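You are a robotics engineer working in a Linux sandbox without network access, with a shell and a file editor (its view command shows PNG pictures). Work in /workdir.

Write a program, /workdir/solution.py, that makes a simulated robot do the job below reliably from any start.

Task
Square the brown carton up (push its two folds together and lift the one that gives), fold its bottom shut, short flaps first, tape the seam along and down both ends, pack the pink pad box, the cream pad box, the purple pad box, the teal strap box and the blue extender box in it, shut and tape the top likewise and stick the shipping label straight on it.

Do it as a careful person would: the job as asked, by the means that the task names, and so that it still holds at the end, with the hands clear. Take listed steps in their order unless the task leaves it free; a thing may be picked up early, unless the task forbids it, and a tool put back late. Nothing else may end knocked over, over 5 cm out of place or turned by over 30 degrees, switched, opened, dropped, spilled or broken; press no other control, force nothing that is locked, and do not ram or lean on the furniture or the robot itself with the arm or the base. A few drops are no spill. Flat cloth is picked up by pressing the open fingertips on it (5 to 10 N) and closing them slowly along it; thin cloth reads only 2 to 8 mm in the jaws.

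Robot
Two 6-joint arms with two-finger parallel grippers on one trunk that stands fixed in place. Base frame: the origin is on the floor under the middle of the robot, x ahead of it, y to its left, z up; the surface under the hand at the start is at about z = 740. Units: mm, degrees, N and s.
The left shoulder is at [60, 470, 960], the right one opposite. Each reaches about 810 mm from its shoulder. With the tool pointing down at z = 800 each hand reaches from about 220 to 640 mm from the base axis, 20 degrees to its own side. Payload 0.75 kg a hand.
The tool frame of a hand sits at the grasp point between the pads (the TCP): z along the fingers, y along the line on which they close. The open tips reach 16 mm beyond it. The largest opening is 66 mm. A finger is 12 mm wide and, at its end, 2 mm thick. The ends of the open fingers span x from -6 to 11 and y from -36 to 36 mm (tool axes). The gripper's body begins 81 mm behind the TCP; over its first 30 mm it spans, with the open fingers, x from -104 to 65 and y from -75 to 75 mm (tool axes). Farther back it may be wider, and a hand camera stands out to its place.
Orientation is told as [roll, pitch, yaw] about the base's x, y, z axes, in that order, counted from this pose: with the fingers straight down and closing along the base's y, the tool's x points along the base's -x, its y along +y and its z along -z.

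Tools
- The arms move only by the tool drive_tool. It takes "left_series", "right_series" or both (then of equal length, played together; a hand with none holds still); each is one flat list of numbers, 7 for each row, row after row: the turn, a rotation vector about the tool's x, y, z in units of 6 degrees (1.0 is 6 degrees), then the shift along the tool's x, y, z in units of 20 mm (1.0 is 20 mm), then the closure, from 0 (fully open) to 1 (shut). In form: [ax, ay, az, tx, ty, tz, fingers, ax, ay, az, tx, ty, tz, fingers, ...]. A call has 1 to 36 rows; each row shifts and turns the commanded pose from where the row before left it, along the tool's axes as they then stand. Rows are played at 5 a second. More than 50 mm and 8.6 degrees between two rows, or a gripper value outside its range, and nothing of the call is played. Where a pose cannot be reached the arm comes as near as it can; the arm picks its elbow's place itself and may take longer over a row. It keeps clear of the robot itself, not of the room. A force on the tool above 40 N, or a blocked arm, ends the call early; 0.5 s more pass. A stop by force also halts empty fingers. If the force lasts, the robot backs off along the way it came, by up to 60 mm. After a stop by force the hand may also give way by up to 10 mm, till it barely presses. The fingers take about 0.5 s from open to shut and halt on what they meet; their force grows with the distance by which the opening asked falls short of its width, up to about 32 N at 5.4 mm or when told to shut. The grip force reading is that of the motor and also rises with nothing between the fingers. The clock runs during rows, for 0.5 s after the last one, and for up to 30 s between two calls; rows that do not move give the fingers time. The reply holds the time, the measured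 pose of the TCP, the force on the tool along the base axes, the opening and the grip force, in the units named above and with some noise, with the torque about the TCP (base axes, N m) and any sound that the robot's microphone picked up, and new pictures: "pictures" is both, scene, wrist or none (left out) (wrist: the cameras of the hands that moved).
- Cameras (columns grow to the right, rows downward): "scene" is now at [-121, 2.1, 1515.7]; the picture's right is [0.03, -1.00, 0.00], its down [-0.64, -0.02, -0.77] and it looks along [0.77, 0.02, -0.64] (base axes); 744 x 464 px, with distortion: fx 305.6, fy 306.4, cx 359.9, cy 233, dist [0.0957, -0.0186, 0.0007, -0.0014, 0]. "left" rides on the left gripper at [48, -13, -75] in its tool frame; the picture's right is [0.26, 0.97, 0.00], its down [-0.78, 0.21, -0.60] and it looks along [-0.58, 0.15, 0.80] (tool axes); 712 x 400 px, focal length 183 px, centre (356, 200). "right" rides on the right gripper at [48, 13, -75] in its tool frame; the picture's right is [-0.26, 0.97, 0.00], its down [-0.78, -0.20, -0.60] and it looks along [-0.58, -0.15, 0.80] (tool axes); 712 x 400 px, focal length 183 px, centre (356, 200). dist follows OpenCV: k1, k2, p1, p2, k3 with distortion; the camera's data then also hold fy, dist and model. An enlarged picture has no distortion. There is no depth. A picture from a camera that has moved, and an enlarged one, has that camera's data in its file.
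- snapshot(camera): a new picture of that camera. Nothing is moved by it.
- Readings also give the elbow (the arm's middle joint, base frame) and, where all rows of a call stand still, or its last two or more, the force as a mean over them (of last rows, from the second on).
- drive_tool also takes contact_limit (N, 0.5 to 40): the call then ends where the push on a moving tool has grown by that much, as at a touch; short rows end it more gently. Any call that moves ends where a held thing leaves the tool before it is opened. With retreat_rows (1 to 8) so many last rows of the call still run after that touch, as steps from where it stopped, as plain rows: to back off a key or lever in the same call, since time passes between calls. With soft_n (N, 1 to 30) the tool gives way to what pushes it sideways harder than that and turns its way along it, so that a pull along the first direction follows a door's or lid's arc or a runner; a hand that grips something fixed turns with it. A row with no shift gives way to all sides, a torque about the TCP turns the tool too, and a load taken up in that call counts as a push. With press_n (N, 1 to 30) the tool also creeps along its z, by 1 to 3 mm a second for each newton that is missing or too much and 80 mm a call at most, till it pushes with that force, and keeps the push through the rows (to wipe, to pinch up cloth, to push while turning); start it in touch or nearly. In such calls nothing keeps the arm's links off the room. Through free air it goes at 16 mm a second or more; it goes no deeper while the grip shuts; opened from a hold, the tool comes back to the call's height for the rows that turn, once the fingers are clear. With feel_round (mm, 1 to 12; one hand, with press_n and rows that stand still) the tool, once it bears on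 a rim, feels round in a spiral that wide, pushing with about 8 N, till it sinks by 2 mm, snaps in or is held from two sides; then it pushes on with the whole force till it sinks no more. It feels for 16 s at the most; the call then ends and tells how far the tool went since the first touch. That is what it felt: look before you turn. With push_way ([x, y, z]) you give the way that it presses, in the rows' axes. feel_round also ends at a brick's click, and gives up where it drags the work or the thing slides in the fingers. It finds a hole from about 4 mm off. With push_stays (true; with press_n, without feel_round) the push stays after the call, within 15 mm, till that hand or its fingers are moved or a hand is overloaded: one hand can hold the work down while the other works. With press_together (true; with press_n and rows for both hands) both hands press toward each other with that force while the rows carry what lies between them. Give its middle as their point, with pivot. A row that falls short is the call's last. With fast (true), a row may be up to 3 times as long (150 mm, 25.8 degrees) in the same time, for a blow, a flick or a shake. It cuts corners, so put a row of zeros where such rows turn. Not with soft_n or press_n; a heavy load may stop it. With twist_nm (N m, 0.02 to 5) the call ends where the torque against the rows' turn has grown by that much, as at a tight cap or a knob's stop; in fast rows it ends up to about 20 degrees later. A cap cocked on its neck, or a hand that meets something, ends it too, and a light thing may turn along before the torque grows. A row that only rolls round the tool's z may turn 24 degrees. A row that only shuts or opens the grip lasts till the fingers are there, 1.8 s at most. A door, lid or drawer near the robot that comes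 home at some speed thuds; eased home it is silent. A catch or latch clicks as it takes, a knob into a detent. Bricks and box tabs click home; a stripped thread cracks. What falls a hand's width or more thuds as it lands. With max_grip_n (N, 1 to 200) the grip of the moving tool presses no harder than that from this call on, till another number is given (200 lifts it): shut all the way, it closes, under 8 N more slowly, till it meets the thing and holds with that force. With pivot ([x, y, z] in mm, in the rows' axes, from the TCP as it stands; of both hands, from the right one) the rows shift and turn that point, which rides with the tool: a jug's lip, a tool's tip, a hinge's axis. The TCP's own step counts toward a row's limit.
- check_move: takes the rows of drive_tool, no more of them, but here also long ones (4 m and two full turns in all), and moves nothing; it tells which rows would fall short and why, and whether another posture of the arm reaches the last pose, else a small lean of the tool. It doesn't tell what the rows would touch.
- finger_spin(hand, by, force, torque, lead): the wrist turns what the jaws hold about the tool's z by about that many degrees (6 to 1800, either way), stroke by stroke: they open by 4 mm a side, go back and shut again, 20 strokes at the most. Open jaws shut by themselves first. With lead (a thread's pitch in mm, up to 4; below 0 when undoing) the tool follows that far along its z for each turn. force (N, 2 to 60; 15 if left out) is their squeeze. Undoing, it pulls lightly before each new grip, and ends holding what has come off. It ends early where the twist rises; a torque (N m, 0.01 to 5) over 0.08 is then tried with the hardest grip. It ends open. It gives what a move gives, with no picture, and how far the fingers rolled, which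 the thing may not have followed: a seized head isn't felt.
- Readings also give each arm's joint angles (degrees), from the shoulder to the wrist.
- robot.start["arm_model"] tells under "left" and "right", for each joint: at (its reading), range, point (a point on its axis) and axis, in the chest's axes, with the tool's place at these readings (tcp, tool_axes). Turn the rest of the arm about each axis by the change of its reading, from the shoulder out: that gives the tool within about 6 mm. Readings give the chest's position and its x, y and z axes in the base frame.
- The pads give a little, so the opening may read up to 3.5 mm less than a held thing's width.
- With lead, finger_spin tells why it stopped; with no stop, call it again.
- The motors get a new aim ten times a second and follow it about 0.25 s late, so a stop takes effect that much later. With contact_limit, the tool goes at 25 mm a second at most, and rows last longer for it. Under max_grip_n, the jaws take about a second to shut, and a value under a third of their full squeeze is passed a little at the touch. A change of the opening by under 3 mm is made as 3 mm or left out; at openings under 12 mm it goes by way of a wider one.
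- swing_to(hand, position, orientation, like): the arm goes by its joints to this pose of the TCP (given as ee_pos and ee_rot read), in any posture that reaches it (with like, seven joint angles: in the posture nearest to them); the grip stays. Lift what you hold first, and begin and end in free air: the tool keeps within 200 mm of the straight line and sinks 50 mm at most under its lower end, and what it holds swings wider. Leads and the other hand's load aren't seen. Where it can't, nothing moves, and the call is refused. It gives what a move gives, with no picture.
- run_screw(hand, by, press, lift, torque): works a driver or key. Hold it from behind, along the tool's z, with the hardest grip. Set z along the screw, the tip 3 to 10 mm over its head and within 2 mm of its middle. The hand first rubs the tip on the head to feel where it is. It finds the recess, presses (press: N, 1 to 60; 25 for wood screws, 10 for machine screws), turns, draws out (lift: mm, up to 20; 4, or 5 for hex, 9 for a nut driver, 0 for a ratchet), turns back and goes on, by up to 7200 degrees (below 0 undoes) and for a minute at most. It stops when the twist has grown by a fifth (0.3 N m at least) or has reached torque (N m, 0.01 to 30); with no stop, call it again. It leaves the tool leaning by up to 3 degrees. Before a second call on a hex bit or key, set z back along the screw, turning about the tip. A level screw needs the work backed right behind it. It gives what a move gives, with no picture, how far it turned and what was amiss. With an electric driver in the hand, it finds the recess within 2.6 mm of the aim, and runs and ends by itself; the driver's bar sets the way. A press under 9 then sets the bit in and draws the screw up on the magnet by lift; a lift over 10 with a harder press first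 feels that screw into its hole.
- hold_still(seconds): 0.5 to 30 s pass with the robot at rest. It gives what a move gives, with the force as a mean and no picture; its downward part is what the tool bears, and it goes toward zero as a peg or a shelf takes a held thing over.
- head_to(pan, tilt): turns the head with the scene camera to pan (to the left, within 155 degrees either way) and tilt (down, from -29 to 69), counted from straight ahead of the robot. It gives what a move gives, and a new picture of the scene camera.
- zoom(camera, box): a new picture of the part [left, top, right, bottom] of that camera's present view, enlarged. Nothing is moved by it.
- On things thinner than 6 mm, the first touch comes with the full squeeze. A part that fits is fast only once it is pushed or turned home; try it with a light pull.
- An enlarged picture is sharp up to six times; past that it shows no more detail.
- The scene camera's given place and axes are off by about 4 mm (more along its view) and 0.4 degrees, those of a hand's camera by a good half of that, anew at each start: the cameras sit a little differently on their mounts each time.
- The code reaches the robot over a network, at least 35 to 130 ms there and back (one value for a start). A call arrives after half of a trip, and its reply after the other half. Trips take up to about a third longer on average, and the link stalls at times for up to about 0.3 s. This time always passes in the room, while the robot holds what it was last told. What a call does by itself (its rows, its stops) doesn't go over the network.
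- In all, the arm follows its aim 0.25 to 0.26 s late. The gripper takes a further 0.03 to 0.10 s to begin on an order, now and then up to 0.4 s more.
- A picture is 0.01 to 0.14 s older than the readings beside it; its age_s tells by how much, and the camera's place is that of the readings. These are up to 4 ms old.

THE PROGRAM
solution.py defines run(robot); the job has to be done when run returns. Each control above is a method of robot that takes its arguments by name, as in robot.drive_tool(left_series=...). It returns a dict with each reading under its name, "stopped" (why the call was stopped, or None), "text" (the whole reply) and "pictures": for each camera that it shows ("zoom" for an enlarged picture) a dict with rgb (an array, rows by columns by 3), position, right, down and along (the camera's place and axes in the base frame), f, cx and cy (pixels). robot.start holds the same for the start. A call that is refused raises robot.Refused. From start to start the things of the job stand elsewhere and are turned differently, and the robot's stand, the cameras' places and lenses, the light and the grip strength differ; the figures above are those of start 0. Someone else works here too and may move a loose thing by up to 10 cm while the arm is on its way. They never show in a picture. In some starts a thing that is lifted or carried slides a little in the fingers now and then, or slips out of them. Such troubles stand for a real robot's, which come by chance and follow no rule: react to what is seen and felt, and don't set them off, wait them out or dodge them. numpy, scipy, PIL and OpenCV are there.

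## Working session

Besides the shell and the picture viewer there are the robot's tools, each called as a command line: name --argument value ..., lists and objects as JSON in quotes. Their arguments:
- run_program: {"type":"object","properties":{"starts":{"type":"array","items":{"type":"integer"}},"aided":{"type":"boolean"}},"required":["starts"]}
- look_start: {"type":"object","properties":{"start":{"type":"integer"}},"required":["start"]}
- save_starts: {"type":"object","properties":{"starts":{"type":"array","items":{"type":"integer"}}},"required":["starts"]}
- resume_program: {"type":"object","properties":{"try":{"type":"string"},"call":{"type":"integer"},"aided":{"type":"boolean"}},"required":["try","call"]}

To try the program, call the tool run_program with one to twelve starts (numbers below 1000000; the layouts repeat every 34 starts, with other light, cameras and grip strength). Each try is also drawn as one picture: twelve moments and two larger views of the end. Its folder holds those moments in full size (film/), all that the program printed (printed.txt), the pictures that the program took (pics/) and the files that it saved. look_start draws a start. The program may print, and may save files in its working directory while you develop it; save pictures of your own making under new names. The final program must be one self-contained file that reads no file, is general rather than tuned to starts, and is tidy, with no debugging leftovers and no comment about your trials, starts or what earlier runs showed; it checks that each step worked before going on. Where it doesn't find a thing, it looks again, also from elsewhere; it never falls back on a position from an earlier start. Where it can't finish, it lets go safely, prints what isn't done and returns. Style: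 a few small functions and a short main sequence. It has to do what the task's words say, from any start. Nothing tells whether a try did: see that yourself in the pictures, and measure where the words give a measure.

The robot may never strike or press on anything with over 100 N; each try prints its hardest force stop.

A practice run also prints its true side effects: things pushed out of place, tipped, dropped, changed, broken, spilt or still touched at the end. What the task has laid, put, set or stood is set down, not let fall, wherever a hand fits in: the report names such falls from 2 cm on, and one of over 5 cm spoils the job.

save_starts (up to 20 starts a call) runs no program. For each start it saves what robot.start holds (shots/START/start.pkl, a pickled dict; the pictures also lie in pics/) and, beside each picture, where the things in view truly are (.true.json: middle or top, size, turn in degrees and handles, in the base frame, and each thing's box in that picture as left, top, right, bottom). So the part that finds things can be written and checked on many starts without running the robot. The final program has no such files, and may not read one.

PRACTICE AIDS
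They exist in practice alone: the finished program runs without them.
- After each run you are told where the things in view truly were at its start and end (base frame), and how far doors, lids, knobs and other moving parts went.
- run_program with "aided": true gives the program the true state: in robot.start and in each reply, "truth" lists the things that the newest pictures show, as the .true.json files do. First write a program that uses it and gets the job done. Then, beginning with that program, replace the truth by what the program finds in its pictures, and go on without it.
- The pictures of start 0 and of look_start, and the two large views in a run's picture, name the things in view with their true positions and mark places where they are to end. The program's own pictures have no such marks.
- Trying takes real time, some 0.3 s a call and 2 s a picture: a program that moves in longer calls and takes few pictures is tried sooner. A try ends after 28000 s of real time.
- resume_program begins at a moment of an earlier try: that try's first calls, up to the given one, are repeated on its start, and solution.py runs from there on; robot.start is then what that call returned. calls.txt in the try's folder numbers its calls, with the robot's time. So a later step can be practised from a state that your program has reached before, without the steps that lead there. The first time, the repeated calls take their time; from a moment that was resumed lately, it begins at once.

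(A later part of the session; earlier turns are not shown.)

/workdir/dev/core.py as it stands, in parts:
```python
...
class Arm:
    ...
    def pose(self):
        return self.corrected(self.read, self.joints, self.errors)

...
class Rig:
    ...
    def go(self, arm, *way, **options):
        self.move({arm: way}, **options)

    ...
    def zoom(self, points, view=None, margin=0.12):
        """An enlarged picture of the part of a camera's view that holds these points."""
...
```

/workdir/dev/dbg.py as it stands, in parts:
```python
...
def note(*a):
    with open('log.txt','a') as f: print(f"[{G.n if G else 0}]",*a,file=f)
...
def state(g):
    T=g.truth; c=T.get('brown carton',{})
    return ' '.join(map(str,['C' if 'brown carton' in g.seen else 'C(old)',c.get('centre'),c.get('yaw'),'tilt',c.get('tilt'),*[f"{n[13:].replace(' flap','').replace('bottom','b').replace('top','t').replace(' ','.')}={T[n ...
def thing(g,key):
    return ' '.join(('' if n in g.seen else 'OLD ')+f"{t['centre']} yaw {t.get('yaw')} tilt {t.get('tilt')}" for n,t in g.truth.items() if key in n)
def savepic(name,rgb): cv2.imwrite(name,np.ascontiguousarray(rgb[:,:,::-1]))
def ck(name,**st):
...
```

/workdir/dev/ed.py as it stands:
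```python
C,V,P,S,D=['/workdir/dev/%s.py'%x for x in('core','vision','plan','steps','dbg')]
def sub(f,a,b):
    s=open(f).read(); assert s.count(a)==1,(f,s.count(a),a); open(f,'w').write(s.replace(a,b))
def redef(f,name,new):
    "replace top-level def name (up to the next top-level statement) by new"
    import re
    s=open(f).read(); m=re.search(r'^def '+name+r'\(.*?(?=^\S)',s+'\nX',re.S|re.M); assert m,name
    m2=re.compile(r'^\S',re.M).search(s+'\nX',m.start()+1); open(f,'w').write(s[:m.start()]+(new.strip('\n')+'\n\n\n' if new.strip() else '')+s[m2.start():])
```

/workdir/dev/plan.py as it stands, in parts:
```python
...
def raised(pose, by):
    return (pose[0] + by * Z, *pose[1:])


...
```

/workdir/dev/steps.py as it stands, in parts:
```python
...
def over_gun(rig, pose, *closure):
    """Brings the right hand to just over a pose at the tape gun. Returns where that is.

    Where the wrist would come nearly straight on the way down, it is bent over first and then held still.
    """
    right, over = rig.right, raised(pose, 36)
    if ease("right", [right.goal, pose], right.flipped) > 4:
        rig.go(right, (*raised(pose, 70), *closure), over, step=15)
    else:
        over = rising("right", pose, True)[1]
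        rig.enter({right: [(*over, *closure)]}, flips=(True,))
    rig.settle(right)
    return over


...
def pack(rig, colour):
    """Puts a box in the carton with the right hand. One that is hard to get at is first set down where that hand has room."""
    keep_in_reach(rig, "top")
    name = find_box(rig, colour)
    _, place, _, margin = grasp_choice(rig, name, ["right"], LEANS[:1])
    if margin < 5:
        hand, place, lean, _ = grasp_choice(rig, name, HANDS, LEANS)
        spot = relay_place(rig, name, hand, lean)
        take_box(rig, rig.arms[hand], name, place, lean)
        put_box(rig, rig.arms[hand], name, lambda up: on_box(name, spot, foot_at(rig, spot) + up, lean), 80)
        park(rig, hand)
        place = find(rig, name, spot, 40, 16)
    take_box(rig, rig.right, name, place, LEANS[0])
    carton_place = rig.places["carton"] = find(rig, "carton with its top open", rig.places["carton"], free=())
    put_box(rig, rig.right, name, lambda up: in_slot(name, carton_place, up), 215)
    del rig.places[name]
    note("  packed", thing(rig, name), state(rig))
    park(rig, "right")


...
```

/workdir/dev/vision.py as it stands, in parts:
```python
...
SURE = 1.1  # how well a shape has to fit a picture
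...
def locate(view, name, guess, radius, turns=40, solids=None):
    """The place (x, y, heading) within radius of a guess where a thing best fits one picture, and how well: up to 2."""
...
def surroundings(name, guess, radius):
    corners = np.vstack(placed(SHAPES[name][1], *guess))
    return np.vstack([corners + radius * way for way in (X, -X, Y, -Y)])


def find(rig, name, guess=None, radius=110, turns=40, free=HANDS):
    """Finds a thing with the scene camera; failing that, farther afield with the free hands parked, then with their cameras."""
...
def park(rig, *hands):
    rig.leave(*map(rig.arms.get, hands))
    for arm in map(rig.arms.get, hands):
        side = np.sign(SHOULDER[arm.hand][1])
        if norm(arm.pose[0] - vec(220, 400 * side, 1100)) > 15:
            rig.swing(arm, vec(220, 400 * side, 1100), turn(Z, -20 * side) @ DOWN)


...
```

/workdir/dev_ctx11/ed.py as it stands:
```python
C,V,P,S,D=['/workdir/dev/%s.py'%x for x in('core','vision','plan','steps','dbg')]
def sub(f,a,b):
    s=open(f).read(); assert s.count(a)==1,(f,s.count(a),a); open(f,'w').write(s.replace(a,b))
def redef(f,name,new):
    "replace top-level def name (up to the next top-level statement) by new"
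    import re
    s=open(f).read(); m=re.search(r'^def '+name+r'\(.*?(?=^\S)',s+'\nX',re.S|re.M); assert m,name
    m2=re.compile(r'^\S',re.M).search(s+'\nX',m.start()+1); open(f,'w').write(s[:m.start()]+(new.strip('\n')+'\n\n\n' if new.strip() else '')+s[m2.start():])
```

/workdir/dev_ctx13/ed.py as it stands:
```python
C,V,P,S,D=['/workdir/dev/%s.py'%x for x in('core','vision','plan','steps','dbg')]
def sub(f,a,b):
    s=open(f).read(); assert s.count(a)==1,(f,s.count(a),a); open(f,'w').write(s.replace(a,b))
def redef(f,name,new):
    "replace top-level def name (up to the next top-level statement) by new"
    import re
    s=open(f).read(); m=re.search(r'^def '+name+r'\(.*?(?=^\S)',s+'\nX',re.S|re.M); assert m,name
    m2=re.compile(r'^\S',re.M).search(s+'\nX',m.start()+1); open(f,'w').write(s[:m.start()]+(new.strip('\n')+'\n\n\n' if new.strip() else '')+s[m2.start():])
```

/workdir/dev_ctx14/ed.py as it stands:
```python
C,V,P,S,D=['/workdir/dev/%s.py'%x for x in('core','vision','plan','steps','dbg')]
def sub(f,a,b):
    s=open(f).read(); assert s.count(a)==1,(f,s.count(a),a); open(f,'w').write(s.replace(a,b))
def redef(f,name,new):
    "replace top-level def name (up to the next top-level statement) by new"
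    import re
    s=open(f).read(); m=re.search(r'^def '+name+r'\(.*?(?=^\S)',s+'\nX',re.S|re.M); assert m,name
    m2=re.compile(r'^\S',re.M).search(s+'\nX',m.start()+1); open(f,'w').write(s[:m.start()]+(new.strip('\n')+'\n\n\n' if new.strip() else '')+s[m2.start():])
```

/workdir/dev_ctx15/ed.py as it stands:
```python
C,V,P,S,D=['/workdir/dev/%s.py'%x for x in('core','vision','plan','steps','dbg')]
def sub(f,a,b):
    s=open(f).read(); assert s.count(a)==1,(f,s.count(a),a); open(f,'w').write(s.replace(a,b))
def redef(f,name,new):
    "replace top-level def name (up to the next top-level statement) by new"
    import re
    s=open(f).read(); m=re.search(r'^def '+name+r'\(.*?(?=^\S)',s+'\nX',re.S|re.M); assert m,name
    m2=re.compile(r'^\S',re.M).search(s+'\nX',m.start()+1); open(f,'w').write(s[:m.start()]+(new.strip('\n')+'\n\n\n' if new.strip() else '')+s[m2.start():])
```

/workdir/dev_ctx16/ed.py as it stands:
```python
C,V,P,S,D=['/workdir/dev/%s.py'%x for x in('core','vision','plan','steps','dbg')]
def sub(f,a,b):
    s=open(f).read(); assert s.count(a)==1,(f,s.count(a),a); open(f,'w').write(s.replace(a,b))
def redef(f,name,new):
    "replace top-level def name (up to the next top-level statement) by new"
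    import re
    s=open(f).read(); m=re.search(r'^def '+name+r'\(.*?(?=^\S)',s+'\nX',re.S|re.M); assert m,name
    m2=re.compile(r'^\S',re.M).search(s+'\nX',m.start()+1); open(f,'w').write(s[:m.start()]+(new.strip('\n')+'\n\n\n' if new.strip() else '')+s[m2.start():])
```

```bash
cd /workdir; cat dev/vision.py
```

```text
TINTS = {"grey": (0, 0), "card": (0.55, 0.06), "tape": (1.3, 0.15), "red": (1.1, -0.5), "board": (-0.13, 0.12),
         "pink": (0.18, -0.17), "rose": (0.05, -0.11), "cream": (0.13, 0.03), "purple": (-0.16, -0.24), "teal": (-0.47, 0.19), "blue": (-0.6, -0.04)}
KINDRED = {"card": ("tape",), "pink": ("rose",), "red": ("pink",), "tape": ("card", "red", "pink")}


class Target:
    """How a kind of thing stands out in a picture: where it is, where it may be hidden, and a signal for its edges."""

    def __init__(self, view, kind):
        self.view = view
        light, warm, green = tints(view.colour)
        names = np.array(list(TINTS))[np.argmin([(warm - w)**2 + 3 * (green - g)**2 for w, g in TINTS.values()], axis=0)]
        pale = np.isin(names, ("grey", "cream"))
        hidden = (light < 0.2) | np.isin(names, list(GOODS) if kind == "board" else [])
        if kind == "white":
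            mask, signal, hidden = pale & (light > 0.7), view.colour[..., 2], hidden & False
        elif kind == "black":
            mask, signal, hidden = hidden, -light, hidden & False
        else:
            mask = np.isin(names, [kind, *KINDRED.get(kind, ())])
            signal = np.mean(view.colour, -1) * (np.dstack([warm, green]) @ (unit(TINTS[kind] * vec(1, 3))))
            if kind == "cream":
                lit = (pale & (light > 0.85)).astype(np.float32)
                glare = pale & (light * cv2.blur(lit, (240, 240)) > 1.07 * cv2.blur(light * lit, (240, 240)))
                mask, signal = mask | glare, np.where(glare, 0.15, signal)
        self.layers = np.dstack([mask & ~hidden, hidden, signal]).astype(np.float32)


def search(target, solids, guess, radius, turns):
    """The place within radius of the guess, at one of these turns, whose outline best covers the thing. With a score up to 1."""
    view, level = target.view, TABLE + np.vstack(solids)[:, 2].mean()
    size = np.linalg.norm(np.vstack(solids), axis=1).max() * 1.3 + 30
    cell = max(2.5, size / 45, radius / 90)
    half, small = int((radius + size) / cell), int(size / cell)
    grid = np.stack(np.meshgrid(*[np.arange(-half, half + 1) * cell] * 2), -1)
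    points = np.dstack([grid + guess[:2], np.full(grid.shape[:2], level)])
    mask, hidden, _ = np.moveaxis(view.sample(target.layers, view.project(points).reshape(grid.shape)), -1, 0)
    seen = np.nan_to_num(2 * mask + hidden - 1)
    best = -1.0, guess
    for yaw in guess[2] + np.array(turns):
        cover = np.zeros((2 * small + 1,) * 2, np.float32)
        for solid in placed(solids, *guess[:2], yaw):
            shadow = view.eye[:2] + (solid - view.eye)[:, :2] * (level - view.eye[2]) / (solid[:, 2:] - view.eye[2])
            cv2.fillConvexPoly(cover, cv2.convexHull(np.round((shadow - guess[:2]) / cell + small).astype(np.int32)), 1)
        ring = cv2.dilate(cover, np.ones((7, 7), np.uint8)) - cover
        score = cv2.filter2D(seen, -1, cover / cover.sum() - ring / max(ring.sum(), 1)) / 2 - (np.linalg.norm(grid, axis=-1) > radius)
        at = np.unravel_index(score.argmax(), score.shape)
        if score[at] > best[0]:
            best = score[at], vec(*(guess[:2] + grid[at]), yaw)
    return best[1], best[0]


def outline(view, solids, spacing=7):
    """Points on the outline of some convex solids, as blends of two corners, with outward normals."""
    corners, first = np.vstack(solids), np.cumsum([0] + [len(s) for s in solids])
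    pixels = np.clip(view.project(corners), -3000, 3000)
    cover = np.zeros(view.rgb.shape[:2], np.uint8)
    rows = []
    for a, b in zip(first, first[1:]):
        hull = a + cv2.convexHull(pixels[a:b].astype(np.float32), returnPoints=False)[:, 0]
        cv2.fillConvexPoly(cover, np.round(pixels[hull] * 16).astype(np.int32), 1, shift=4)
        for i, j in zip(hull, np.roll(hull, -1)):
            side = pixels[j] - pixels[i]
            count = int(min(norm(side), 1500) / spacing)
            rows += [(i, j, (k + 0.5) / count, side[1] / norm(side), -side[0] / norm(side)) for k in range(count)]
    rows = np.reshape(rows, (-1, 5))
    blend = np.zeros((len(rows), len(corners)))
    blend[np.arange(len(rows)), rows[:, 0].astype(int)] = 1 - rows[:, 2]
    blend[np.arange(len(rows)), rows[:, 1].astype(int)] = rows[:, 2]
    if not len(rows):
        return blend, rows[:, 3:]
    beyond = view.project(blend @ corners)[:, None] + rows[:, None, 3:] * vec(2, 5)[:, None]
    free = view.sample(cover.astype(np.float32), beyond).max(1) < 0.5
    return blend[free], rows[free, 3:]


def find_edges(target, solids, reach):
    """Matches the solids' outline with the thing's edges in the picture, within reach pixels."""
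    blend, normals = outline(target.view, solids)
    if not len(blend):
        return blend, normals, normals, 0
    pixels = target.view.project(blend @ np.vstack(solids))
    steps = np.arange(-reach - 4, reach + 4.1, 0.5)
    mask, hidden, signal = np.moveaxis(target.view.sample(target.layers, pixels[:, None] + normals[:, None] * steps[:, None]), -1, 0)
    fall = np.nan_to_num(signal[:, 6:-10] - signal[:, 10:-6])
    plain = (mask[:, :-16] > 0.5) & (mask[:, 16:] < 0.5) & (hidden[:, 16:] < 0.5)
    score = np.where(plain, fall, 0) / (1 + (steps[8:-8] / reach) ** 2)
    best = score[:, 1:-1].argmax(1) + 1
    a, b, c = (fall[np.arange(len(best)), best + k] for k in (-1, 0, 1))
    offset = steps[8 + best] + 0.25 * np.clip((a - c) / np.minimum(a - 2 * b + c, -1e-6), -2, 2)
    good = score.max(1) > 0.02
    in_sight = good | (hidden[:, len(steps) // 2 + 8] < 0.5)
    return blend[good], normals[good], (pixels + normals * offset[:, None])[good], in_sight.sum()


def fit(targets, shape, start, spread, reaches=(25, 12, 6, 4), prepare=None, expected=None):
    """Adjusts the parameters of shape (a list of convex solids) till its outline lies on the edges seen.

    spread tells how far each may be from what is expected. Returns them, and the share of the
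    outline in sight that then matches, for each picture.
    """
    values, spread = np.array(start, float), np.array(spread, float)
    expected = values.copy() if expected is None else expected

    def misses(values):
        if prepare:
            prepare(values)
        corners = np.vstack(shape(values))
        return [((t.view.project(blend @ corners) - seen) * normals).sum(1) for t, (blend, normals, seen, _) in zip(targets, edges)]

    for reach in reaches:
        if prepare:
            prepare(values)
        edges = [find_edges(t, shape(values), reach) for t in targets]
        for _ in range(3):
            miss = np.concatenate(misses(values))
            slopes = np.column_stack([(np.concatenate(misses(values + d)) - miss) * 100 for d in np.diag(spread / 100)])
            scale = reach / 5
            weight = 0.3 / (scale**2 + miss**2)
            values += spread * np.linalg.solve((slopes.T * weight) @ slopes + np.eye(len(values)),
                                               -(slopes.T * weight) @ miss - (values - expected) / spread)
    return values, [(np.abs(m) < 2.5).sum() / max(e[3], 12) for m, e in zip(misses(values), edges)]


# ---------------------------------------------------------------- the things

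LONG, WIDE, DEEP, FLAP = 123.5, 88.5, 50.5, 86.5  # the carton's outer half sizes, and a flap's length
UNDER = {"bottom": FLAP, "top": 3.5}  # how high its walls are off the table with this side up
GOODS = {"pink": (105, 52, 38), "cream": (105, 52, 38), "purple": (105, 52, 38), "teal": (75, 45, 32), "blue": (75, 45, 32)}
BOXES = {**GOODS, **{f"tipped {name}": (length, height, width) for name, (length, width, height) in GOODS.items()}}
BOARD, LABEL = (350, 170, 8), (114, 76, 1)
GUN_LEVEL, LABEL_LEVEL = 29.0, 74.0  # above the table
ROLLER = vec(104, -60, 0)  # the tape gun's roller, from the middle of the roll


def moved(solids, p, R=np.eye(3)):
    return [solid @ R.T + p for solid in solids]


def placed(solids, x, y, yaw, z=TABLE):
    return moved(solids, vec(x, y, z), turn(Z, yaw))


def frame(place, z=TABLE):
    return vec(*place[:2], z), turn(Z, place[2])


def block(xs, ys, zs):
    return np.array([(x, y, z) for x in xs for y in ys for z in zs], float)


def cuboid(length, width, height, foot=0.0):
    return [block((-length / 2, length / 2), (-width / 2, width / 2), (foot, foot + height))]


def arc(x, y, radius, angles, zs=(-22, 26)):
    return np.array([(x + radius * cos(a), y + radius * sin(a), z) for a in angles for z in zs])


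def gun_parts():
    """The tape gun's red core and handle, from the middle of its roll, with x along the handle to the nose."""
    handle = np.vstack([block((-187, -59), (-37, -17), (-15, 13)), block((-189, -57), (-34.5, -19.5), (-17, 15))])
    return [arc(0, 0, 36, range(0, 360, 15), (26,)), handle]


def whole_gun():
    """The same with the roll and the tape that runs from it round the roller."""
    roller = arc(*ROLLER[:2], 13, range(206, 341, 15))
    return [arc(0, 0, 54, range(0, 360, 15)), gun_parts()[1], np.vstack([arc(0, 0, 54, [26]), roller[:2]]), roller]


def flat_carton():
    """The upper faces of the flat carton. x runs from fold to fold, the raised one ahead."""
    def sheet(x0, x1, half, z0, z1):
        return np.array([(x, y, z) for x, z in ((x0, z0), (x1, z1)) for y in (-half, half)], float)
    return [sheet(-206, -35, 47, 7.5, 13.5), sheet(-202.5, -38, 133.5, 7.5, 13.5), sheet(-35, 206, 51, 13.5, 13.5),
            sheet(-32, 202.5, 137, 13.5, 13.5), sheet(-202.5, 32, 137, 3.5, 3.5), sheet(38, 202.5, 133.5, 3.5, 9.5)]


def carton(under, over):
    """The squared carton on the table, from below the middle of its walls, with flaps that stand out by so much below and above."""
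    def ring(inset, low, high):
        return np.vstack([block((inset - 120, 120 - inset), (-WIDE, WIDE), (low, high)),
                          block((-LONG, LONG), (inset - 85, 85 - inset), (low + 4, high - 4))])
    return [ring(0, under, under + 2 * DEEP), ring(3.5, 0, under + 2 * DEEP + over)]


def long_flaps(under, *angles):
    """The near long flap, and the far one, turned in by these angles."""
    hinge, flap = vec(0, 3.5 - WIDE, under + 2 * DEEP), block((3.5 - LONG, LONG - 3.5), (-3.5, 0), (0, FLAP))
    return [(flap @ turn(X, angle) + hinge) * vec(1, side, 1) for angle, side in zip(angles, (1, -1))]


def lying_carton(angle=90.0, far=FLAP):
    """The carton as a tube on its side, with its end walls raised by angle."""
    def laid(x, y, z):
        inner = np.clip(y, -85, 85)
        return x + inner * cos(angle), z - FLAP - DEEP, 3.5 + (inner + 85) * sin(angle) + y - inner
    return [np.column_stack(laid(*solid.T)) for solid in carton(FLAP, far)]


SURE = 1.1  # how well a shape has to fit a picture
SHAPES = {  # how each thing is seen
    "flat carton": ("card", flat_carton()),
    "lying carton": ("card", lying_carton()),
    "lying taped carton": ("card", lying_carton(far=3.5)),
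    **{f"carton with its {side} {state}": ("card", solids) for side, under in UNDER.items() for state, solids in (
        ("open", carton(under, FLAP)), ("ajar", carton(under, 3.5) + long_flaps(under, 22)),
        ("loose", carton(under, 3.5) + long_flaps(under, 51, 51)), ("shut", carton(under, 1)))},
    "tape gun": ("red", moved(gun_parts(), GUN_LEVEL * Z)),
    "roller": ("black", None),
    "goods board": ("board", cuboid(*BOARD)),
    "label": ("white", cuboid(*LABEL, LABEL_LEVEL)),
    "stuck label": ("white", cuboid(*LABEL, UNDER["top"] + 2 * DEEP + 1)),
    **{name: (name.split()[-1], cuboid(*size, 4)) for name, size in BOXES.items()}}
FACES = {"carton with its bottom shut": "taped", "lying taped carton": "plain", "carton with its top open": "hollow"}


def locate(view, name, guess, radius, turns=40, solids=None):
    """The place (x, y, heading) within radius of a guess where a thing best fits one picture, and how well: up to 2."""
    target, solids = Target(view, SHAPES[name][0]), solids or SHAPES[name][1]
    place, score = search(target, solids, guess, radius, np.arange(-turns, turns + 1, 8))
    place, score = search(target, solids, place, 25, np.arange(-6, 7, 2))
    scale = view.focal[0] / norm(view.eye - frame(place)[0])
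    fits = [fit([target], lambda v: placed(solids, *v), start, [8, 8, 5], np.ceil(scale * vec(10, 5, 2) + 2)) for start in (place, guess)]
    place, (match,) = max(fits, key=lambda found: found[1])
    note(f"  locate {name} {view.camera} {place} score {score:.2f} match {match:.2f}")
    return place, score + match * (score > 0.4)


def surroundings(name, guess, radius):
    corners = np.vstack(placed(SHAPES[name][1], *guess))
    return np.vstack([corners + radius * way for way in (X, -X, Y, -Y)])


def find(rig, name, guess=None, radius=110, turns=40, free=HANDS):
    """Finds a thing with the scene camera; failing that, farther afield with the free hands parked, then with their cameras."""
    guess = np.array(rig.places[name] if guess is None else guess, float)

    def views():
        yield rig.zoom(surroundings(name, guess, radius), margin=0), radius, turns
        park(rig, *free)
        yield rig.zoom(surroundings(name, guess, radius + 80), margin=0), radius + 80, min(88, turns + 24)
        for arm in map(rig.arms.get, free):
            for pose in [pose for pose in survey_poses(arm, frame(guess, TABLE + 120)[0]) if slack(arm.hand, *pose) > 10][:2]:
                rig.swing(arm, *pose)
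                view = rig.snap(arm.hand)
                park(rig, arm.hand)
                yield view, radius + 40, turns

    for view, *scope in views():
        place, quality = locate(view, name, guess, *scope)
        if quality > SURE:
            rig.places[name] = place
            return place
    raise Failed(f"the {name} was not found")


def find_box(rig, colour):
    """Finds the box of this colour. Returns its name, which tells whether it has been tipped onto its side."""
    names = colour, f"tipped {colour}"
    guess = next(rig.places.pop(name) for name in names if name in rig.places)
    view = rig.zoom(surroundings(colour, guess, 110), margin=0)
    upright, tipped = (locate(view, name, guess, 110)[1] for name in names)
    name = names[int(tipped > max(upright, SURE) + 0.3)]
    rig.places[name] = guess
    find(rig, name)
    return name


def upper_face(view, place):
    """How the upper side of the carton looks."""
    top, R = frame(place, TABLE + 2 * DEEP + FLAP)
    pixels = view.project(top + block(range(-90, 91, 15), range(-60, 61, 10), (0,)) @ R.T)
    light, warm, _ = (view.sample(tint, pixels) for tint in tints(view.colour))
    return "hollow" if np.median(light) < 0.7 else "taped" if np.percentile(warm, 90) > np.median(warm) + 0.35 else "plain"


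def recognise(rig, names, guess, radius=110):
    """Which of these shapes the carton has now. Those with the same outline are told apart by their upper sides."""
    park(rig, *HANDS)
    view = rig.zoom(np.vstack([surroundings(name, guess, radius) for name in names]), margin=0)
    found = {name: locate(view, name, guess, radius) for name in names}
    alike = set(names) <= set(FACES)
    name = max(found, key=lambda name: found[name][1] + (alike and FACES[name] == upper_face(view, found[name][0])))
    if found[name][1] > SURE:
        rig.places["carton"] = found[name][0]
    return name


def find_opened(rig, guess):
    """The place of the carton that lies on its side, and the angle to which its end walls have risen."""
    target = Target(rig.zoom(np.vstack(placed(cuboid(620, 400, 180), *guess)), margin=0), "card")
    trials = [(*search(target, lying_carton(angle), guess, 160, range(-20, 21, 10)), angle) for angle in (2, 15, 30, 50, 70, 90, 110)]
    place, score, angle = max(trials, key=lambda trial: trial[1])
    values, (match,) = fit([target], lambda v: placed(lying_carton(v[3]), *v[:3]), [*place, angle], [15, 15, 6, 12], (25, 15, 8, 4))
    note(f"  opened {values} score {score:.2f} match {match:.2f} | {state(rig)}")
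    if score + match < 0.9:
        raise Failed("the carton was not found")
    return values[:3], values[3]


def table_edge(view):
    """The x at which the bright table begins."""
    xs = np.arange(130, 380, 4)
    light = view.sample(tints(view.colour)[0], view.project(block(xs, range(-450, 300, 10), (TABLE,))).reshape(len(xs), -1, 2))
    return xs[np.cumsum(np.nansum(np.sign(light - 0.62), axis=1)).argmin()] + 2.0


def apart(a, b):
    """How far the ends of a thing have moved between two places."""
    return norm((a - b)[:2]) + 1.5 * abs(wrap(a[2] - b[2]))


# ---------------------------------------------------------------- calibration

def park(rig, *hands):
    rig.leave(*map(rig.arms.get, hands))
    for arm in map(rig.arms.get, hands):
        side = np.sign(SHOULDER[arm.hand][1])
        if norm(arm.pose[0] - vec(220, 400 * side, 1100)) > 15:
            rig.swing(arm, vec(220, 400 * side, 1100), turn(Z, -20 * side) @ DOWN)


def survey_poses(arm, middle):
    """Four unlike postures from which a hand's camera sees a place."""
    out = (middle - SHOULDER[arm.hand]) * vec(1, 1, 0)
    ahead, side = unit(out), np.cross(Z, unit(out))
    for back, aside, height, twist in ((30, 0, 270, 0), (50, 120, 240, 50), (140, 0, 340, 0), (50, -110, 240, -50)):
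        p = middle - (back + 0.85 * max(0, norm(out) - 560)) * ahead + aside * side + height * Z
        yield p, aim(middle - p, side) @ turn(Z, twist) @ turn(Y, 10)


def calibrate(rig):
    """Finds the joints' zero errors and the cameras' mounting errors from many views of the flat carton."""
    park(rig, *HANDS)
    rig.look_ahead()
    place = find(rig, "flat carton", (440, -150, -90), 230)
    targets = [Target(rig.zoom(np.vstack(placed(flat_carton(), *place))), "card")]
    for arm in rig.arms.values():
        for pose in survey_poses(arm, frame(place)[0]):
            rig.swing(arm, *pose)
            targets.append(Target(rig.snap(arm.hand), "card"))
        park(rig, arm.hand)
    if apart(place, find(rig, "flat carton")) > 8:
        raise Failed("the flat carton has been moved")
    parts = {"scene": slice(3, 9), "left": slice(9, 24), "right": slice(24, 39)}

    def prepare(values):
        for t in targets:
            t.view.place(values[parts[t.view.camera]])

    arm_spread = [2, 0.5, 0.5, 3, 2, 3, 2.5, 2.5, 1.5, 0.25, 0.25, 0.25, 2, 2, 2]
    values, match = fit(targets, lambda v: placed(flat_carton(), *v[:3]), [*place] + [0] * 36,
                        [20, 20, 3, 0.4, 0.4, 0.4, 4, 4, 6] + 2 * arm_spread, (45, 30, 20, 12, 6, 4, 3), prepare)
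    note(f"  calibrate {np.round(match, 2).tolist()} {values}")
    if np.mean(match) < 0.6:
        raise Failed("the cameras' pictures do not agree")
    rig.scene_errors, rig.left.errors, rig.right.errors = (values[part] for part in parts.values())
    for arm in rig.arms.values():
        arm.goal = arm.pose


def survey(rig):
    """Finds all the things of the job."""
    rig.edge = table_edge(rig.snap("scene"))
    x, y, _ = find(rig, "flat carton")
    board = find(rig, "goods board", (x, y + 360, 0), 170)
    for name in GOODS:
        find(rig, name, board, 190, 88)
    find(rig, "tape gun", (x + 40, y - 300, 0), 190, 48)
    find(rig, "label", (x + 220, y - 130, 0), 160, 48)
```

```bash
cd /workdir; cat > /tmp/ed5.py <<'EOF'
exec(open('dev/ed.py').read())
sub(S,'right.flipped) > 4:\n        rig.go(right, (*raised(pose, 70)','right.flipped) > 4 or pose[0][1] < -530:\n        rig.go(right, (*raised(pose, 70)')
sub(S,'''    Where the wrist would come nearly straight on the way down, it is bent over first and then held still.
''','''    Where the wrist would come nearly straight on the way down, it is bent over first, unless the wall is too near for that.
''')
redef(V,'find_box','''
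def find_box(rig, colour):
    """Finds the box of this colour. Returns its name, which tells whether it has been tipped onto its side."""
    names = colour, f"tipped {colour}"
    former = next(name for name in names if name in rig.places)
    view = rig.zoom(surroundings(colour, rig.places[former], 110), margin=0)
    upright, tipped = (locate(view, name, rig.places[former], 110, 88 if rig.attempt else 40)[1] for name in names)
    name = names[int(tipped > max(upright, SURE) + 0.3)]
    rig.places[name] = rig.places.pop(former)
    find(rig, name)
    return name
''')
sub(S,'''    note("  packed", thing(rig, name), state(rig))
    park(rig, "right")
''','''    note("  packed", thing(rig, name), state(rig))
''')
sub(D,'def thing(g,key):\n','def thing(g,key):\n    key=key.replace("tipped ","")\n')
EOF
python3 /tmp/ed5.py; sed -n '215,240p' runs/106_start129/log.txt | cut -c1-220; sed -n '420,440p' runs/106_start129/calls.txt | cut -c1-120
```

```text
[399]   astride L p[567.4 152.8 784.4] e[ 0.2  1.4 -0.6] er[0.  0.3 0.3] F[ 2. -0.  4.] w65.5
[399]   at box L p[567.4 152.8 784.4] e[ 0.2  1.4 -0.6] er[0.  0.3 0.3] F[ 2. -0.  4.] w65.5
[401]   lifted (20, 0) 50.6 [562.0, 157.0, 824.0] yaw -2.0 tilt 0 [689.0, 360.0, 772.0] yaw None tilt None
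[410]   put [335.0, -14.0, 763.0] yaw -20.0 tilt 1 OLD [689.0, 360.0, 772.0] yaw None tilt None C [465.0, -191.0, 792.0] -71.0 tilt 90 back.b=90 back.wall=88 front.b=90 left.b=90 left.wall=92 L p[338.9 -16.5 777.4] e[ 1.
[415]   locate pink scene [334.4 -16.5 -20.1] score 0.93 match 0.99
[419]   locate pink right [336.4 -16.7 -20.2] score 0.95 match 1.00
[419]   seen [334.4 -16.5 -20.1] [336.4 -16.7 -20.2] [335.0, -14.0, 759.0] yaw -20.0 tilt 0 OLD [689.0, 360.0, 772.0] yaw None tilt None
[423]   astride R p[343.4  -9.8 794.8] e[ 4.6  7.7 17.7] er[ 2.1 -1.3 -0.1] F[-3. -8. 16.] w66.0
[423] FAILED pack a finger has landed on the pink box C [465.0, -191.0, 792.0] -71.0 tilt 90 back.b=90 back.wall=88 front.b=90 left.b=90 left.wall=92
[423]   where L p[ 218.5  400.8 1099.6] e[-1.5  0.8 -0.4] er[-0.   0.3  0.3] F[ 5. -3.  2.] w60.5 R p[343.4  -9.8 794.8] e[ 4.6  7.7 17.7] er[ 2.1 -1.3 -0.1] F[-3. -8. 16.] w66.0
[437]   locate carton with its top open scene [ 382.5 -220.1  -71.4] score 0.84 match 0.87
[437]   locate carton with its top loose scene [ 383.1 -220.4  -71.5] score 0.51 match 0.51
[437]   locate carton with its top shut scene [ 383.4 -220.8  -71.7] score 0.52 match 0.47
[438]   locate carton with its top open scene [ 382.4 -220.1  -71.3] score 0.84 match 0.87
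[439]   locate pink scene [402.6 -18.6  -4.8] score 0.67 match 0.45
[439]   best -6 ('right', array([402.6, -18.6,  -4.8]), (20, 0))
[439]   best 11 ('left', array([402.6, -18.6,  -4.8]), (20, -12))
[439]   best 22 [335. -15. -20.]
[443]   locate pink left [409.3 -18.9  -4.8] score 0.71 match 0.47
[443]   seen [402.6 -18.6  -4.8] [409.3 -18.9  -4.8] [393.0, -9.0, 766.0] yaw -4.0 tilt 90 OLD [689.0, 360.0, 772.0] yaw None tilt None
[447]   astride L p[412.2 -14.1 774.4] e[ 0.1  1.9 -0.3] er[ 0.1  0.1 -0.1] F[-1. -0.  5.] w65.5
[447]   at box L p[412.2 -14.1 774.4] e[ 0.1  1.9 -0.3] er[ 0.1  0.1 -0.1] F[-1. -0.  5.] w65.5
[448] FAILED pack the pink box is not in the hand C [465.0, -191.0, 792.0] -71.0 tilt 90 back.wall=88 front.b=90 left.b=90 left.wall=92 right.b=90
[448]   where L p[413.2 -13.3 773.6] e[ 1.2  2.7 -1.1] er[ 0.  -0.1 -0. ] F[-4.  6.  5.] w37.5 R p[ 218.7 -400.7 1099.9] e[-1.3 -0.7 -0.1] er[ 0.1 -0.  -0.2] F[3. 3. 1.] w66.0
[465]   locate carton with its top open scene [ 382.6 -220.1  -71.4] score 0.82 match 0.87
[465]   locate carton with its top loose scene [ 383.3 -220.5  -71.5] score 0.51 match 0.51
420 589.8 s drive_tool
421 590.8 s drive_tool
422 591.7 s drive_tool
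423 593.5 s drive_tool
424 593.6 s snapshot
425 595.4 s drive_tool
426 596.8 s drive_tool
427 597.9 s drive_tool
428 599.3 s drive_tool
429 600.5 s drive_tool
430 601.8 s drive_tool
431 603.0 s drive_tool
432 604.2 s drive_tool
433 605.2 s swing_to
434 607.6 s drive_tool
435 609.0 s swing_to
436 610.3 s swing_to
437 610.4 s zoom
438 611.0 s zoom
439 611.2 s zoom
440 613.1 s swing_to
```

```bash
cd /workdir; cat dev/core.py
```

```text
"""Erect a carton, tape its bottom, pack it, tape its top and label it.

Lengths are in mm, angles in degrees. A pose is (position, rotation matrix) in the base frame.
"""
from contextlib import suppress
from functools import partial

import cv2
import numpy as np
from scipy.spatial.transform import Rotation

HANDS = ("left", "right")
X, Y, Z = np.eye(3)
TABLE, FREE_AIR = 740.0, 1090.0
DOWN = np.diag([-1.0, 1.0, -1.0])
SHOULDER = {"left": np.array([60.0, 470.0, 960.0]), "right": np.array([60.0, -470.0, 960.0])}
MIRROR = {"left": np.array([-1, 1, 1, -1, 1, -1]), "right": np.ones(6)}
JOINT_RANGE = np.array([[-175, -104, 2, -175, -105, -175], [175, 70, 178, 175, 126, 175]])
STIFFNESS = np.array([160, 210, 250, 70, 70, 10])  # of the joints, N m per radian
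OPEN, SHUT = 0.0, 1.0


class Failed(Exception):
    """A step of the job could not be done."""


class Refused(Failed):
    """The robot would not make a move."""


# ---------------------------------------------------------------- geometry

def vec(*values):
    return np.array(values, float)


def norm(v):
    return float(np.linalg.norm(v))


def unit(v):
    return np.asarray(v, float) / norm(v)


def sin(deg):
    return np.sin(np.radians(deg))


def cos(deg):
    return np.cos(np.radians(deg))


def wrap(deg, period=360):
    return (deg + period / 2) % period - period / 2


def heading(v):
    return float(np.degrees(np.arctan2(v[1], v[0])))


def spin(rotvec):
    return cv2.Rodrigues(np.radians(np.asarray(rotvec, float)))[0]


def turn(axis, deg):
    return spin(unit(axis) * deg)


def rotvec(R):
    return Rotation.from_matrix(R).as_rotvec(degrees=True)


def opening(mm):
    return 1 - mm / 66


def aim(z, y):
    """Tool axes with the fingers along z, closing as nearly as possible along y."""
    z = unit(z)
    y = unit(y - np.dot(y, z) * z)
    return np.column_stack([np.cross(y, z), y, z])


def between(a, b, share):
    return a[0] + (b[0] - a[0]) * share, a[1] @ spin(rotvec(a[1].T @ b[1]) * share)


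def forward(hand, q):
    R = turn(Z, q[0]) @ turn(Y, q[1])
    elbow = SHOULDER[hand] + R @ vec(60, 0, 300)
    R = R @ turn(Y, q[2])
    wrist = elbow + 300 * R[:, 2]
    R = R @ turn(Z, q[3]) @ turn(Y, q[4]) @ turn(Z, q[5])
    return wrist + 200 * R[:, 2], R


def inverse(hand, p, R, flipped=False, reach=605.9):
    """Joint angles for a pose; where the wrist would be beyond reach, those of the stretched arm."""
    w = p - 200 * R[:, 2] - SHOULDER[hand]
    upper, fore = np.hypot(60, 300), 300.0
    d = min(norm(w), reach)
    lean = np.degrees(np.arctan2(np.hypot(w[0], w[1]), w[2]))
    shoulder = lean - np.degrees(np.arccos((upper**2 + d**2 - fore**2) / (2 * upper * d)) + np.arctan2(60, 300))
    forearm = lean + np.degrees(np.arccos((fore**2 + d**2 - upper**2) / (2 * fore * d)))
    M = (turn(Z, heading(w)) @ turn(Y, forearm)).T @ R
    roll, pitch, twist = heading(M[:, 2]), np.degrees(np.arccos(np.clip(M[2, 2], -1, 1))), heading([-M[2, 0], M[2, 1]])
    if flipped:
        roll, pitch, twist = wrap(roll + 180), -pitch, wrap(twist + 180)
    return vec(heading(w), shoulder, forearm - shoulder, roll, pitch, twist)


def shifted(hand, q, by):
    """The change of the first three joints that shifts the tool by so much."""
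    return np.linalg.solve(np.column_stack([forward(hand, q + d)[0] - forward(hand, q)[0] for d in np.eye(6)[:3]]), by)


def next_joints(hand, p, R, last):
    """Joint angles for a pose close to the last ones. Where a straight wrist would make the forearm spin, the tool stays a little turned."""
    q = min((inverse(hand, p, R, flipped, 602) for flipped in (False, True)), key=lambda q: abs(wrap(q[3] - last[3])))
    q = last + wrap(q - last)
    excess = q[3] - np.clip(q[3], last[3] - 3 * abs(q[4]), last[3] + 3 * abs(q[4]))
    if excess and q[2] > 40:
        q[3:] = q[3] - excess, q[4] * cos(excess), q[5] + excess
        q[:3] += shifted(hand, q, p - forward(hand, q)[0])
    return q


def slack(hand, p, R, flipped=False):
    """Degrees left to the nearest joint limit, to the stretched elbow or to the straight wrist."""
    q = inverse(hand, p, R, flipped)
    return min((q - JOINT_RANGE[0]).min(), (JOINT_RANGE[1] - q).min(), q[2] - 20, abs(q[4]) - 5)


def ease(hand, way, flipped):
    """The least slack along straight lines through some poses."""
    poses = [between(a, b, k / 6) for a, b in zip(way, way[1:]) for k in range(6)] + [way[-1][:2]]
    jump = np.abs(np.diff([inverse(hand, *pose, flipped) for pose in poses], axis=0)).max(initial=0)
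    return min(slack(hand, *pose, flipped) for pose in poses) - max(0, jump - 60)


def comfort(hand, poses):
    """The least slack over some poses, in the posture that suits them best."""
    return max(min(slack(hand, *pose[:2], flipped) for pose in poses) for flipped in (False, True))


def rising(hand, pose, flipped):
    """Poses from this one up into the free air: straight up if the arm can do that, else with the wrist held still."""
    path = [(pose[0] + up * Z, pose[1]) for up in np.arange(0, max(1, FREE_AIR + 35 - pose[0][2]), 35)]
    if ease(hand, [path[0], path[-1]], flipped) > 8:
        return path
    q, path = inverse(hand, *pose[:2], flipped), path[:1]
    while path[-1][0][2] < FREE_AIR and len(path) < 16:
        p = path[-1][0]
        out = (p - SHOULDER[hand]) * vec(1, 1, 0)
        drift = np.clip(35 - norm(out) / 10, -16, 16) * np.interp(p[2], [900, 1100], [0.25, 1])
        step = shifted(hand, q, 32 * Z + drift * unit(out))
        q[:3] += step / max(1, np.abs(step).max() / 7)
        path.append(forward(hand, q))
    return path


# ---------------------------------------------------------------- the robot

class Arm:
    """One arm: its calibration, its last reading and the pose that it is told to hold."""

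    def __init__(self, hand):
        self.hand = hand
        self.errors = np.zeros(15)  # joint zeros, place of the base, turn and shift of the camera
        self.closure, self.sense, self.source = OPEN, np.zeros(6), None

    def update(self, reply):
        get = lambda name: np.array(reply[f"{self.hand}_{name}"], float)
        self.read = get("ee_pos"), Rotation.from_euler("xyz", get("ee_rot"), degrees=True).as_matrix() @ DOWN
        self.joints = np.delete(get("joint angles"), 2) * MIRROR[self.hand]
        self.force, self.width = get("force"), float(get("gripper_width"))
        self.flipped = self.joints[4] < 0

    def corrected(self, read, joints, errors):
        (p0, R0), (p1, R1) = forward(self.hand, joints), forward(self.hand, joints + errors[:6])
        return read[0] + p1 - p0 + errors[6:9], R1 @ R0.T @ read[1]

    @property
    def pose(self):
        return self.corrected(self.read, self.joints, self.errors)

    def rest(self):
        """Takes the measured pose as the commanded one, as the robot does after a stop."""
        self.told, self.goal, self.aimed, self.trim, self.load = self.read, self.pose, self.joints, np.zeros(6), 0

    @property
    def miss(self):
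        """The shift and the turn that would take the tool to its goal."""
        return np.r_[self.goal[0] - self.pose[0], rotvec(self.goal[1] @ self.pose[1].T)]

    def order(self, p, R, near):
        """What to ask for, against zero errors, sag and friction, so that the tool truly gets to (p, R) in a posture near that one."""
        q = next_joints(self.hand, p + self.trim[:3] - self.errors[6:9], spin(self.trim[3:]) @ R, near + self.errors[:6]) - self.errors[:6]
        q = np.clip(q, *(JOINT_RANGE + [[2, 2, 14, 2, 1.5, 2], [-2] * 6]))
        heights = np.array([at[2] + vec(-100, 16) * axes[2, 2] for at, axes in (forward(self.hand, q + d) for d in np.eye(7, 6))])
        to_mass, to_tips = (heights[6] - heights[:6]).T / np.radians(1000)
        q += np.degrees(self.load * to_tips / STIFFNESS)
        self.sense = np.clip(self.sense + (q - self.aimed) / 0.15, -1, 1)
        self.goal, self.aimed = (p, R), q
        sag = vec(0, 3, 0, 3.3, 3.3, 0) * to_mass + vec(0, -0.2, 0.5, 0, 0, 0)
        friction = vec(0.2, 0.35 + 1.25 * abs(to_mass[1]), 0.45, 0.18, 0.2, 0.2)
        return forward(self.hand, q - sag + friction * self.sense)


class Rig:
    """Moves the arms to true poses in the base frame and takes calibrated pictures."""

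    def __init__(self, robot):
        self.robot = robot
        self.arms = {hand: Arm(hand) for hand in HANDS}
        self.left, self.right = self.arms.values()
        self.scene_errors = np.zeros(6)
        self.white, self.places, self.heard, self.attempt = {}, {}, [], 0
        self.scene = self.edge = self.gun_home = self.work_place = None
        for arm in self.arms.values():
            arm.update(robot.start)
            arm.rest()

    def call(self, name, **args):
        try:
            reply = getattr(self.robot, name)(**args)
        except self.robot.Refused as refusal:
            raise Refused(str(refusal)) from None
        if "left_ee_pos" in reply:
            for arm in self.arms.values():
                arm.update(reply)
        return reply

    def drive(self, arms, name, **args):
        """Makes a call that moves these arms, notes the sounds heard, and fails if they did not get through it."""
        try:
            reply = self.call(name, **args)
            self.heard += [word for line in reply["text"].splitlines() if line.startswith("heard:") for word in line.replace(",", " ").split()]
            if reply["stopped"] or "out of reach" in reply["text"]:
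                raise Failed(f"a move was cut short: {reply['stopped'] or 'out of reach'}")
        except Failed:
            for arm in arms:
                arm.rest()
            raise

    def swing(self, arm, p, R, flips=(False,)):
        """Takes the arm by its joints to a pose, in the nearest of these postures, arching over the lower of the two ends."""
        start = arm.joints
        end = min((inverse(arm.hand, p, R, flipped) for flipped in flips), key=lambda q: norm(q - start))
        legs = int(np.abs(end - start).max() // (65 if start[4] * end[4] > 0 else 35)) + 1
        shares, done, floor = np.linspace(0, 1, legs + 1)[1:].tolist(), 0.0, min(arm.pose[0][2], p[2])
        arm.trim = np.zeros(6)
        while shares:
            q = start + (end - start) * shares[0]
            while shares[0] < 1 and forward(arm.hand, q)[0][2] < floor and q[1] > JOINT_RANGE[0, 1] + 10:
                q[1] -= 3
            arm.told = arm.order(*forward(arm.hand, q), q - arm.errors[:6])
            like = np.insert(q * MIRROR[arm.hand], 2, 0)
            angles = Rotation.from_matrix(arm.told[1] @ DOWN).as_euler("xyz", degrees=True)
            try:
                self.drive([arm], "swing_to", hand=arm.hand, position=arm.told[0].tolist(), orientation=angles.tolist(), like=like.tolist())
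                done = shares.pop(0)
            except Refused:
                if (shares[0] - done) * legs < 0.2:
                    raise
                shares.insert(0, (done + shares[0]) / 2)

    def play(self, paths, **options):
        """Plays one pose a row for each arm in paths."""
        count = max(map(len, paths.values()))
        for first in range(0, count, 36):
            series = {}
            for arm, path in paths.items():
                rows = series[f"{arm.hand}_series"] = []
                for i in range(first, min(count, first + 36)):
                    p, R, *closure = path[min(i, len(path) - 1)]
                    arm.closure = closure[0] if closure else arm.closure
                    p, R = arm.order(p, R, arm.aimed)
                    shift, twist = arm.told[1].T @ (p - arm.told[0]), rotvec(arm.told[1].T @ R)
                    shift, twist = shift / max(1, norm(shift) / 49.5), twist / max(1, norm(twist) / 8.5)
                    arm.told = arm.told[0] + arm.told[1] @ shift, arm.told[1] @ spin(twist)
                    rows += [*(twist / 6).tolist(), *(shift / 20).tolist(), float(arm.closure)]
            self.drive(paths, "drive_tool", **series, **options)

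    def move(self, ways, step=40, **options):
        """Takes each arm along straight lines through its list of poses, all in time with each other."""
        paths = {arm: [arm.goal] for arm in ways}
        for leg in range(max(map(len, ways.values()))):
            ends = {arm: way[min(leg, len(way) - 1)] for arm, way in ways.items()}
            starts = {arm: path[-1] for arm, path in paths.items()}
            rows = max(max(norm(ends[a][0] - starts[a][0]) / step, norm(rotvec(starts[a][1].T @ ends[a][1])) / 7.5) for a in ways)
            rows = max(1, int(np.ceil(rows)))
            for arm, end in ends.items():
                paths[arm] += [(*between(starts[arm], end, (i + 1) / rows), *end[2:]) for i in range(rows)]
        self.play({arm: path[1:] for arm, path in paths.items()}, **options)

    def go(self, arm, *way, **options):
        self.move({arm: way}, **options)

    def shift(self, arm, by, **options):
        self.go(arm, (arm.goal[0] + by, arm.goal[1]), **options)

    def leave(self, *arms):
        """Lifts the arms into the free air."""
        paths = {arm: rising(arm.hand, arm.goal, arm.flipped)[1:] for arm in arms if arm.goal[0][2] < FREE_AIR}
        if paths:
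            self.play(paths)

    def enter(self, ways, flips=(False, True)):
        """Brings each arm from above to the first of its poses, in that one of these postures that suits them all."""
        self.leave(*ways)
        paths = {}
        for arm, way in ways.items():
            flipped = max(flips, key=partial(ease, arm.hand, way))
            paths[arm] = [(*pose, *way[0][2:]) for pose in rising(arm.hand, way[0], flipped)[::-1]]
            self.swing(arm, *paths[arm][0][:2], [flipped])
        self.play(paths)

    def settle(self, *arms, within=1.5, tries=3, ways=1):
        """Trims the command till the soft joints have truly brought each tool to its goal, in these ways of the six."""
        for _ in range(tries):
            off = [arm for arm in arms if norm(arm.miss * ways) > within]
            if not off:
                break
            for arm in off:
                arm.trim = np.clip(arm.trim + 0.8 * arm.miss * ways, -20, 20)
            self.play({arm: [arm.goal] * 2 for arm in off})

    def press_in(self, poses, depths, lag):
        """Takes arms through poses(depth), depth by depth, till they trail by lag in all or meet a firm push. Returns that depth."""
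        for depth in depths:
            self.move({arm: [pose] for arm, pose in poses(depth).items()}, step=5)
            ways = {arm: unit(pose[0] - arm.goal[0]) for arm, pose in poses(depth + 1).items()}
            note(f"   press {depth}", [(round(arm.miss[:3] @ way), round(norm(arm.force))) for arm, way in ways.items()])
            if sum(arm.miss[:3] @ way for arm, way in ways.items()) > lag or max(norm(arm.force) for arm in ways) > 31:
                break
        return depth

    def bear(self, arm, load):
        """Presses the fingertips straight down with so many newtons, by bending each soft joint as far as that takes."""
        for arm.load in np.linspace(arm.load, load, 3)[1:]:
            self.play({arm: [arm.goal] * 2})

    def grip(self, arm, closure, **options):
        """Moves the fingers. A stop by force halts them but eases the arm, so they get a second go."""
        with suppress(Failed):
            return self.play({arm: [(*arm.goal, closure)] * 3}, **options)
        self.play({arm: [(*arm.goal, closure)] * 3}, **options)

    def take(self, arm, source, force=200):
        """Grips a thing that can be set down again at the pose source."""
        arm.source = source
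        self.grip(arm, SHUT, max_grip_n=force)

    def release(self, arm, width):
        arm.source = None
        self.grip(arm, opening(width), max_grip_n=200)

    def look_ahead(self):
        self.scene = View(self, "scene", self.call("head_to", pan=0, tilt=45)["pictures"]["scene"])

    def snap(self, camera):
        return View(self, camera, self.call("snapshot", camera=camera)["pictures"][camera])

    def zoom(self, points, view=None, margin=0.12):
        """An enlarged picture of the part of a camera's view that holds these points."""
        view = view or self.scene
        pixels, size = view.project(points), np.array(view.rgb.shape[1::-1])
        middle, span = (pixels.max(0) + pixels.min(0)) / 2, np.ptp(pixels, axis=0)
        half = size / 2 * np.clip((span / size).max() * (1 + 2 * margin), 1 / 6, 0.9)
        middle = np.clip(middle, half, size - half)
        box = [int(round(c)) for c in (*(middle - half), *(middle + half))]
        return View(self, view.camera, self.call("zoom", camera=view.camera, box=box)["pictures"]["zoom"])


# ---------------------------------------------------------------- pictures

class View:
    """A picture, with its colours balanced and its camera put where it truly is."""

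    def __init__(self, rig, camera, picture):
        self.camera, self.rgb = camera, picture["rgb"]
        self.focal = vec(picture["f"], picture.get("fy", picture["f"]))
        self.centre = vec(picture["cx"], picture["cy"]) - 0.5
        self.dist = np.array(picture.get("dist", np.zeros(5)), float)
        axes = np.column_stack([picture["right"], picture["down"], picture["along"]])
        self.given = np.array(picture["position"], float), Rotation.from_matrix(axes).as_matrix()
        self.arm = rig.arms.get(camera)
        if self.arm:
            self.read, self.joints = self.arm.read, self.arm.joints
        self.place(self.arm.errors if self.arm else rig.scene_errors)
        if camera not in rig.white:
            rig.white[camera] = white_of(self.rgb)
        self.colour = cv2.GaussianBlur(self.rgb.astype(np.float32), (0, 0), 0.8) / rig.white[camera]

    def place(self, errors):
        p, R = self.given
        if self.arm:
            self.tool = self.arm.corrected(self.read, self.joints, errors)
            carry = self.tool[1] @ self.read[1].T
            p, R = self.tool[0] + carry @ (p - self.read[0]), carry @ R
        self.eye, self.axes = p + R @ errors[-3:], R @ spin(errors[-6:-3])

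    def project(self, points):
        local = (np.reshape(points, (-1, 3)) - self.eye) @ self.axes
        xy = local[:, :2] / np.maximum(local[:, 2:], 1.0)
        r2 = np.minimum((xy**2).sum(1, keepdims=True), 3.0)
        return self.centre + self.focal * xy * (1 + self.dist[0] * r2 + self.dist[1] * r2**2)

    def sample(self, image, pixels):
        """Values of an image at these pixels; not a number outside it."""
        maps = np.reshape(pixels, (-1, np.shape(pixels)[-2], 2)).astype(np.float32)
        values = cv2.remap(image, maps[..., 0], maps[..., 1], cv2.INTER_LINEAR, borderValue=(np.nan,) * 3)
        return values.reshape(np.shape(pixels)[:-1] + image.shape[2:])


def white_of(rgb):
    """The camera's colour cast, from the grey room that fills most of a wide picture."""
    pixels = cv2.blur(rgb.astype(np.float32), (5, 5)).reshape(-1, 3) + 1
    pixels = pixels[(pixels.mean(1) > np.percentile(pixels.mean(1), 50)) & (pixels.max(1) < 250)]
    tint = np.log(pixels / pixels[:, 1:2])
    grey = np.median(tint, axis=0)
    for reach in (0.2, 0.1, 0.05):
        near = np.abs(tint - grey).max(1) < reach
        grey = np.median(tint[near], axis=0) if near.any() else grey
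    return (np.exp(grey) * np.median(pixels[near, 1] if near.any() else pixels[:, 1])).astype(np.float32)


def tints(colour):
    """Brightness, red against blue, and green against both."""
    r, g, b = np.moveaxis(np.log(np.maximum(colour, 0) + 0.02), -1, 0)
    return colour.max(-1), r - b, g - (r + b) / 2
```

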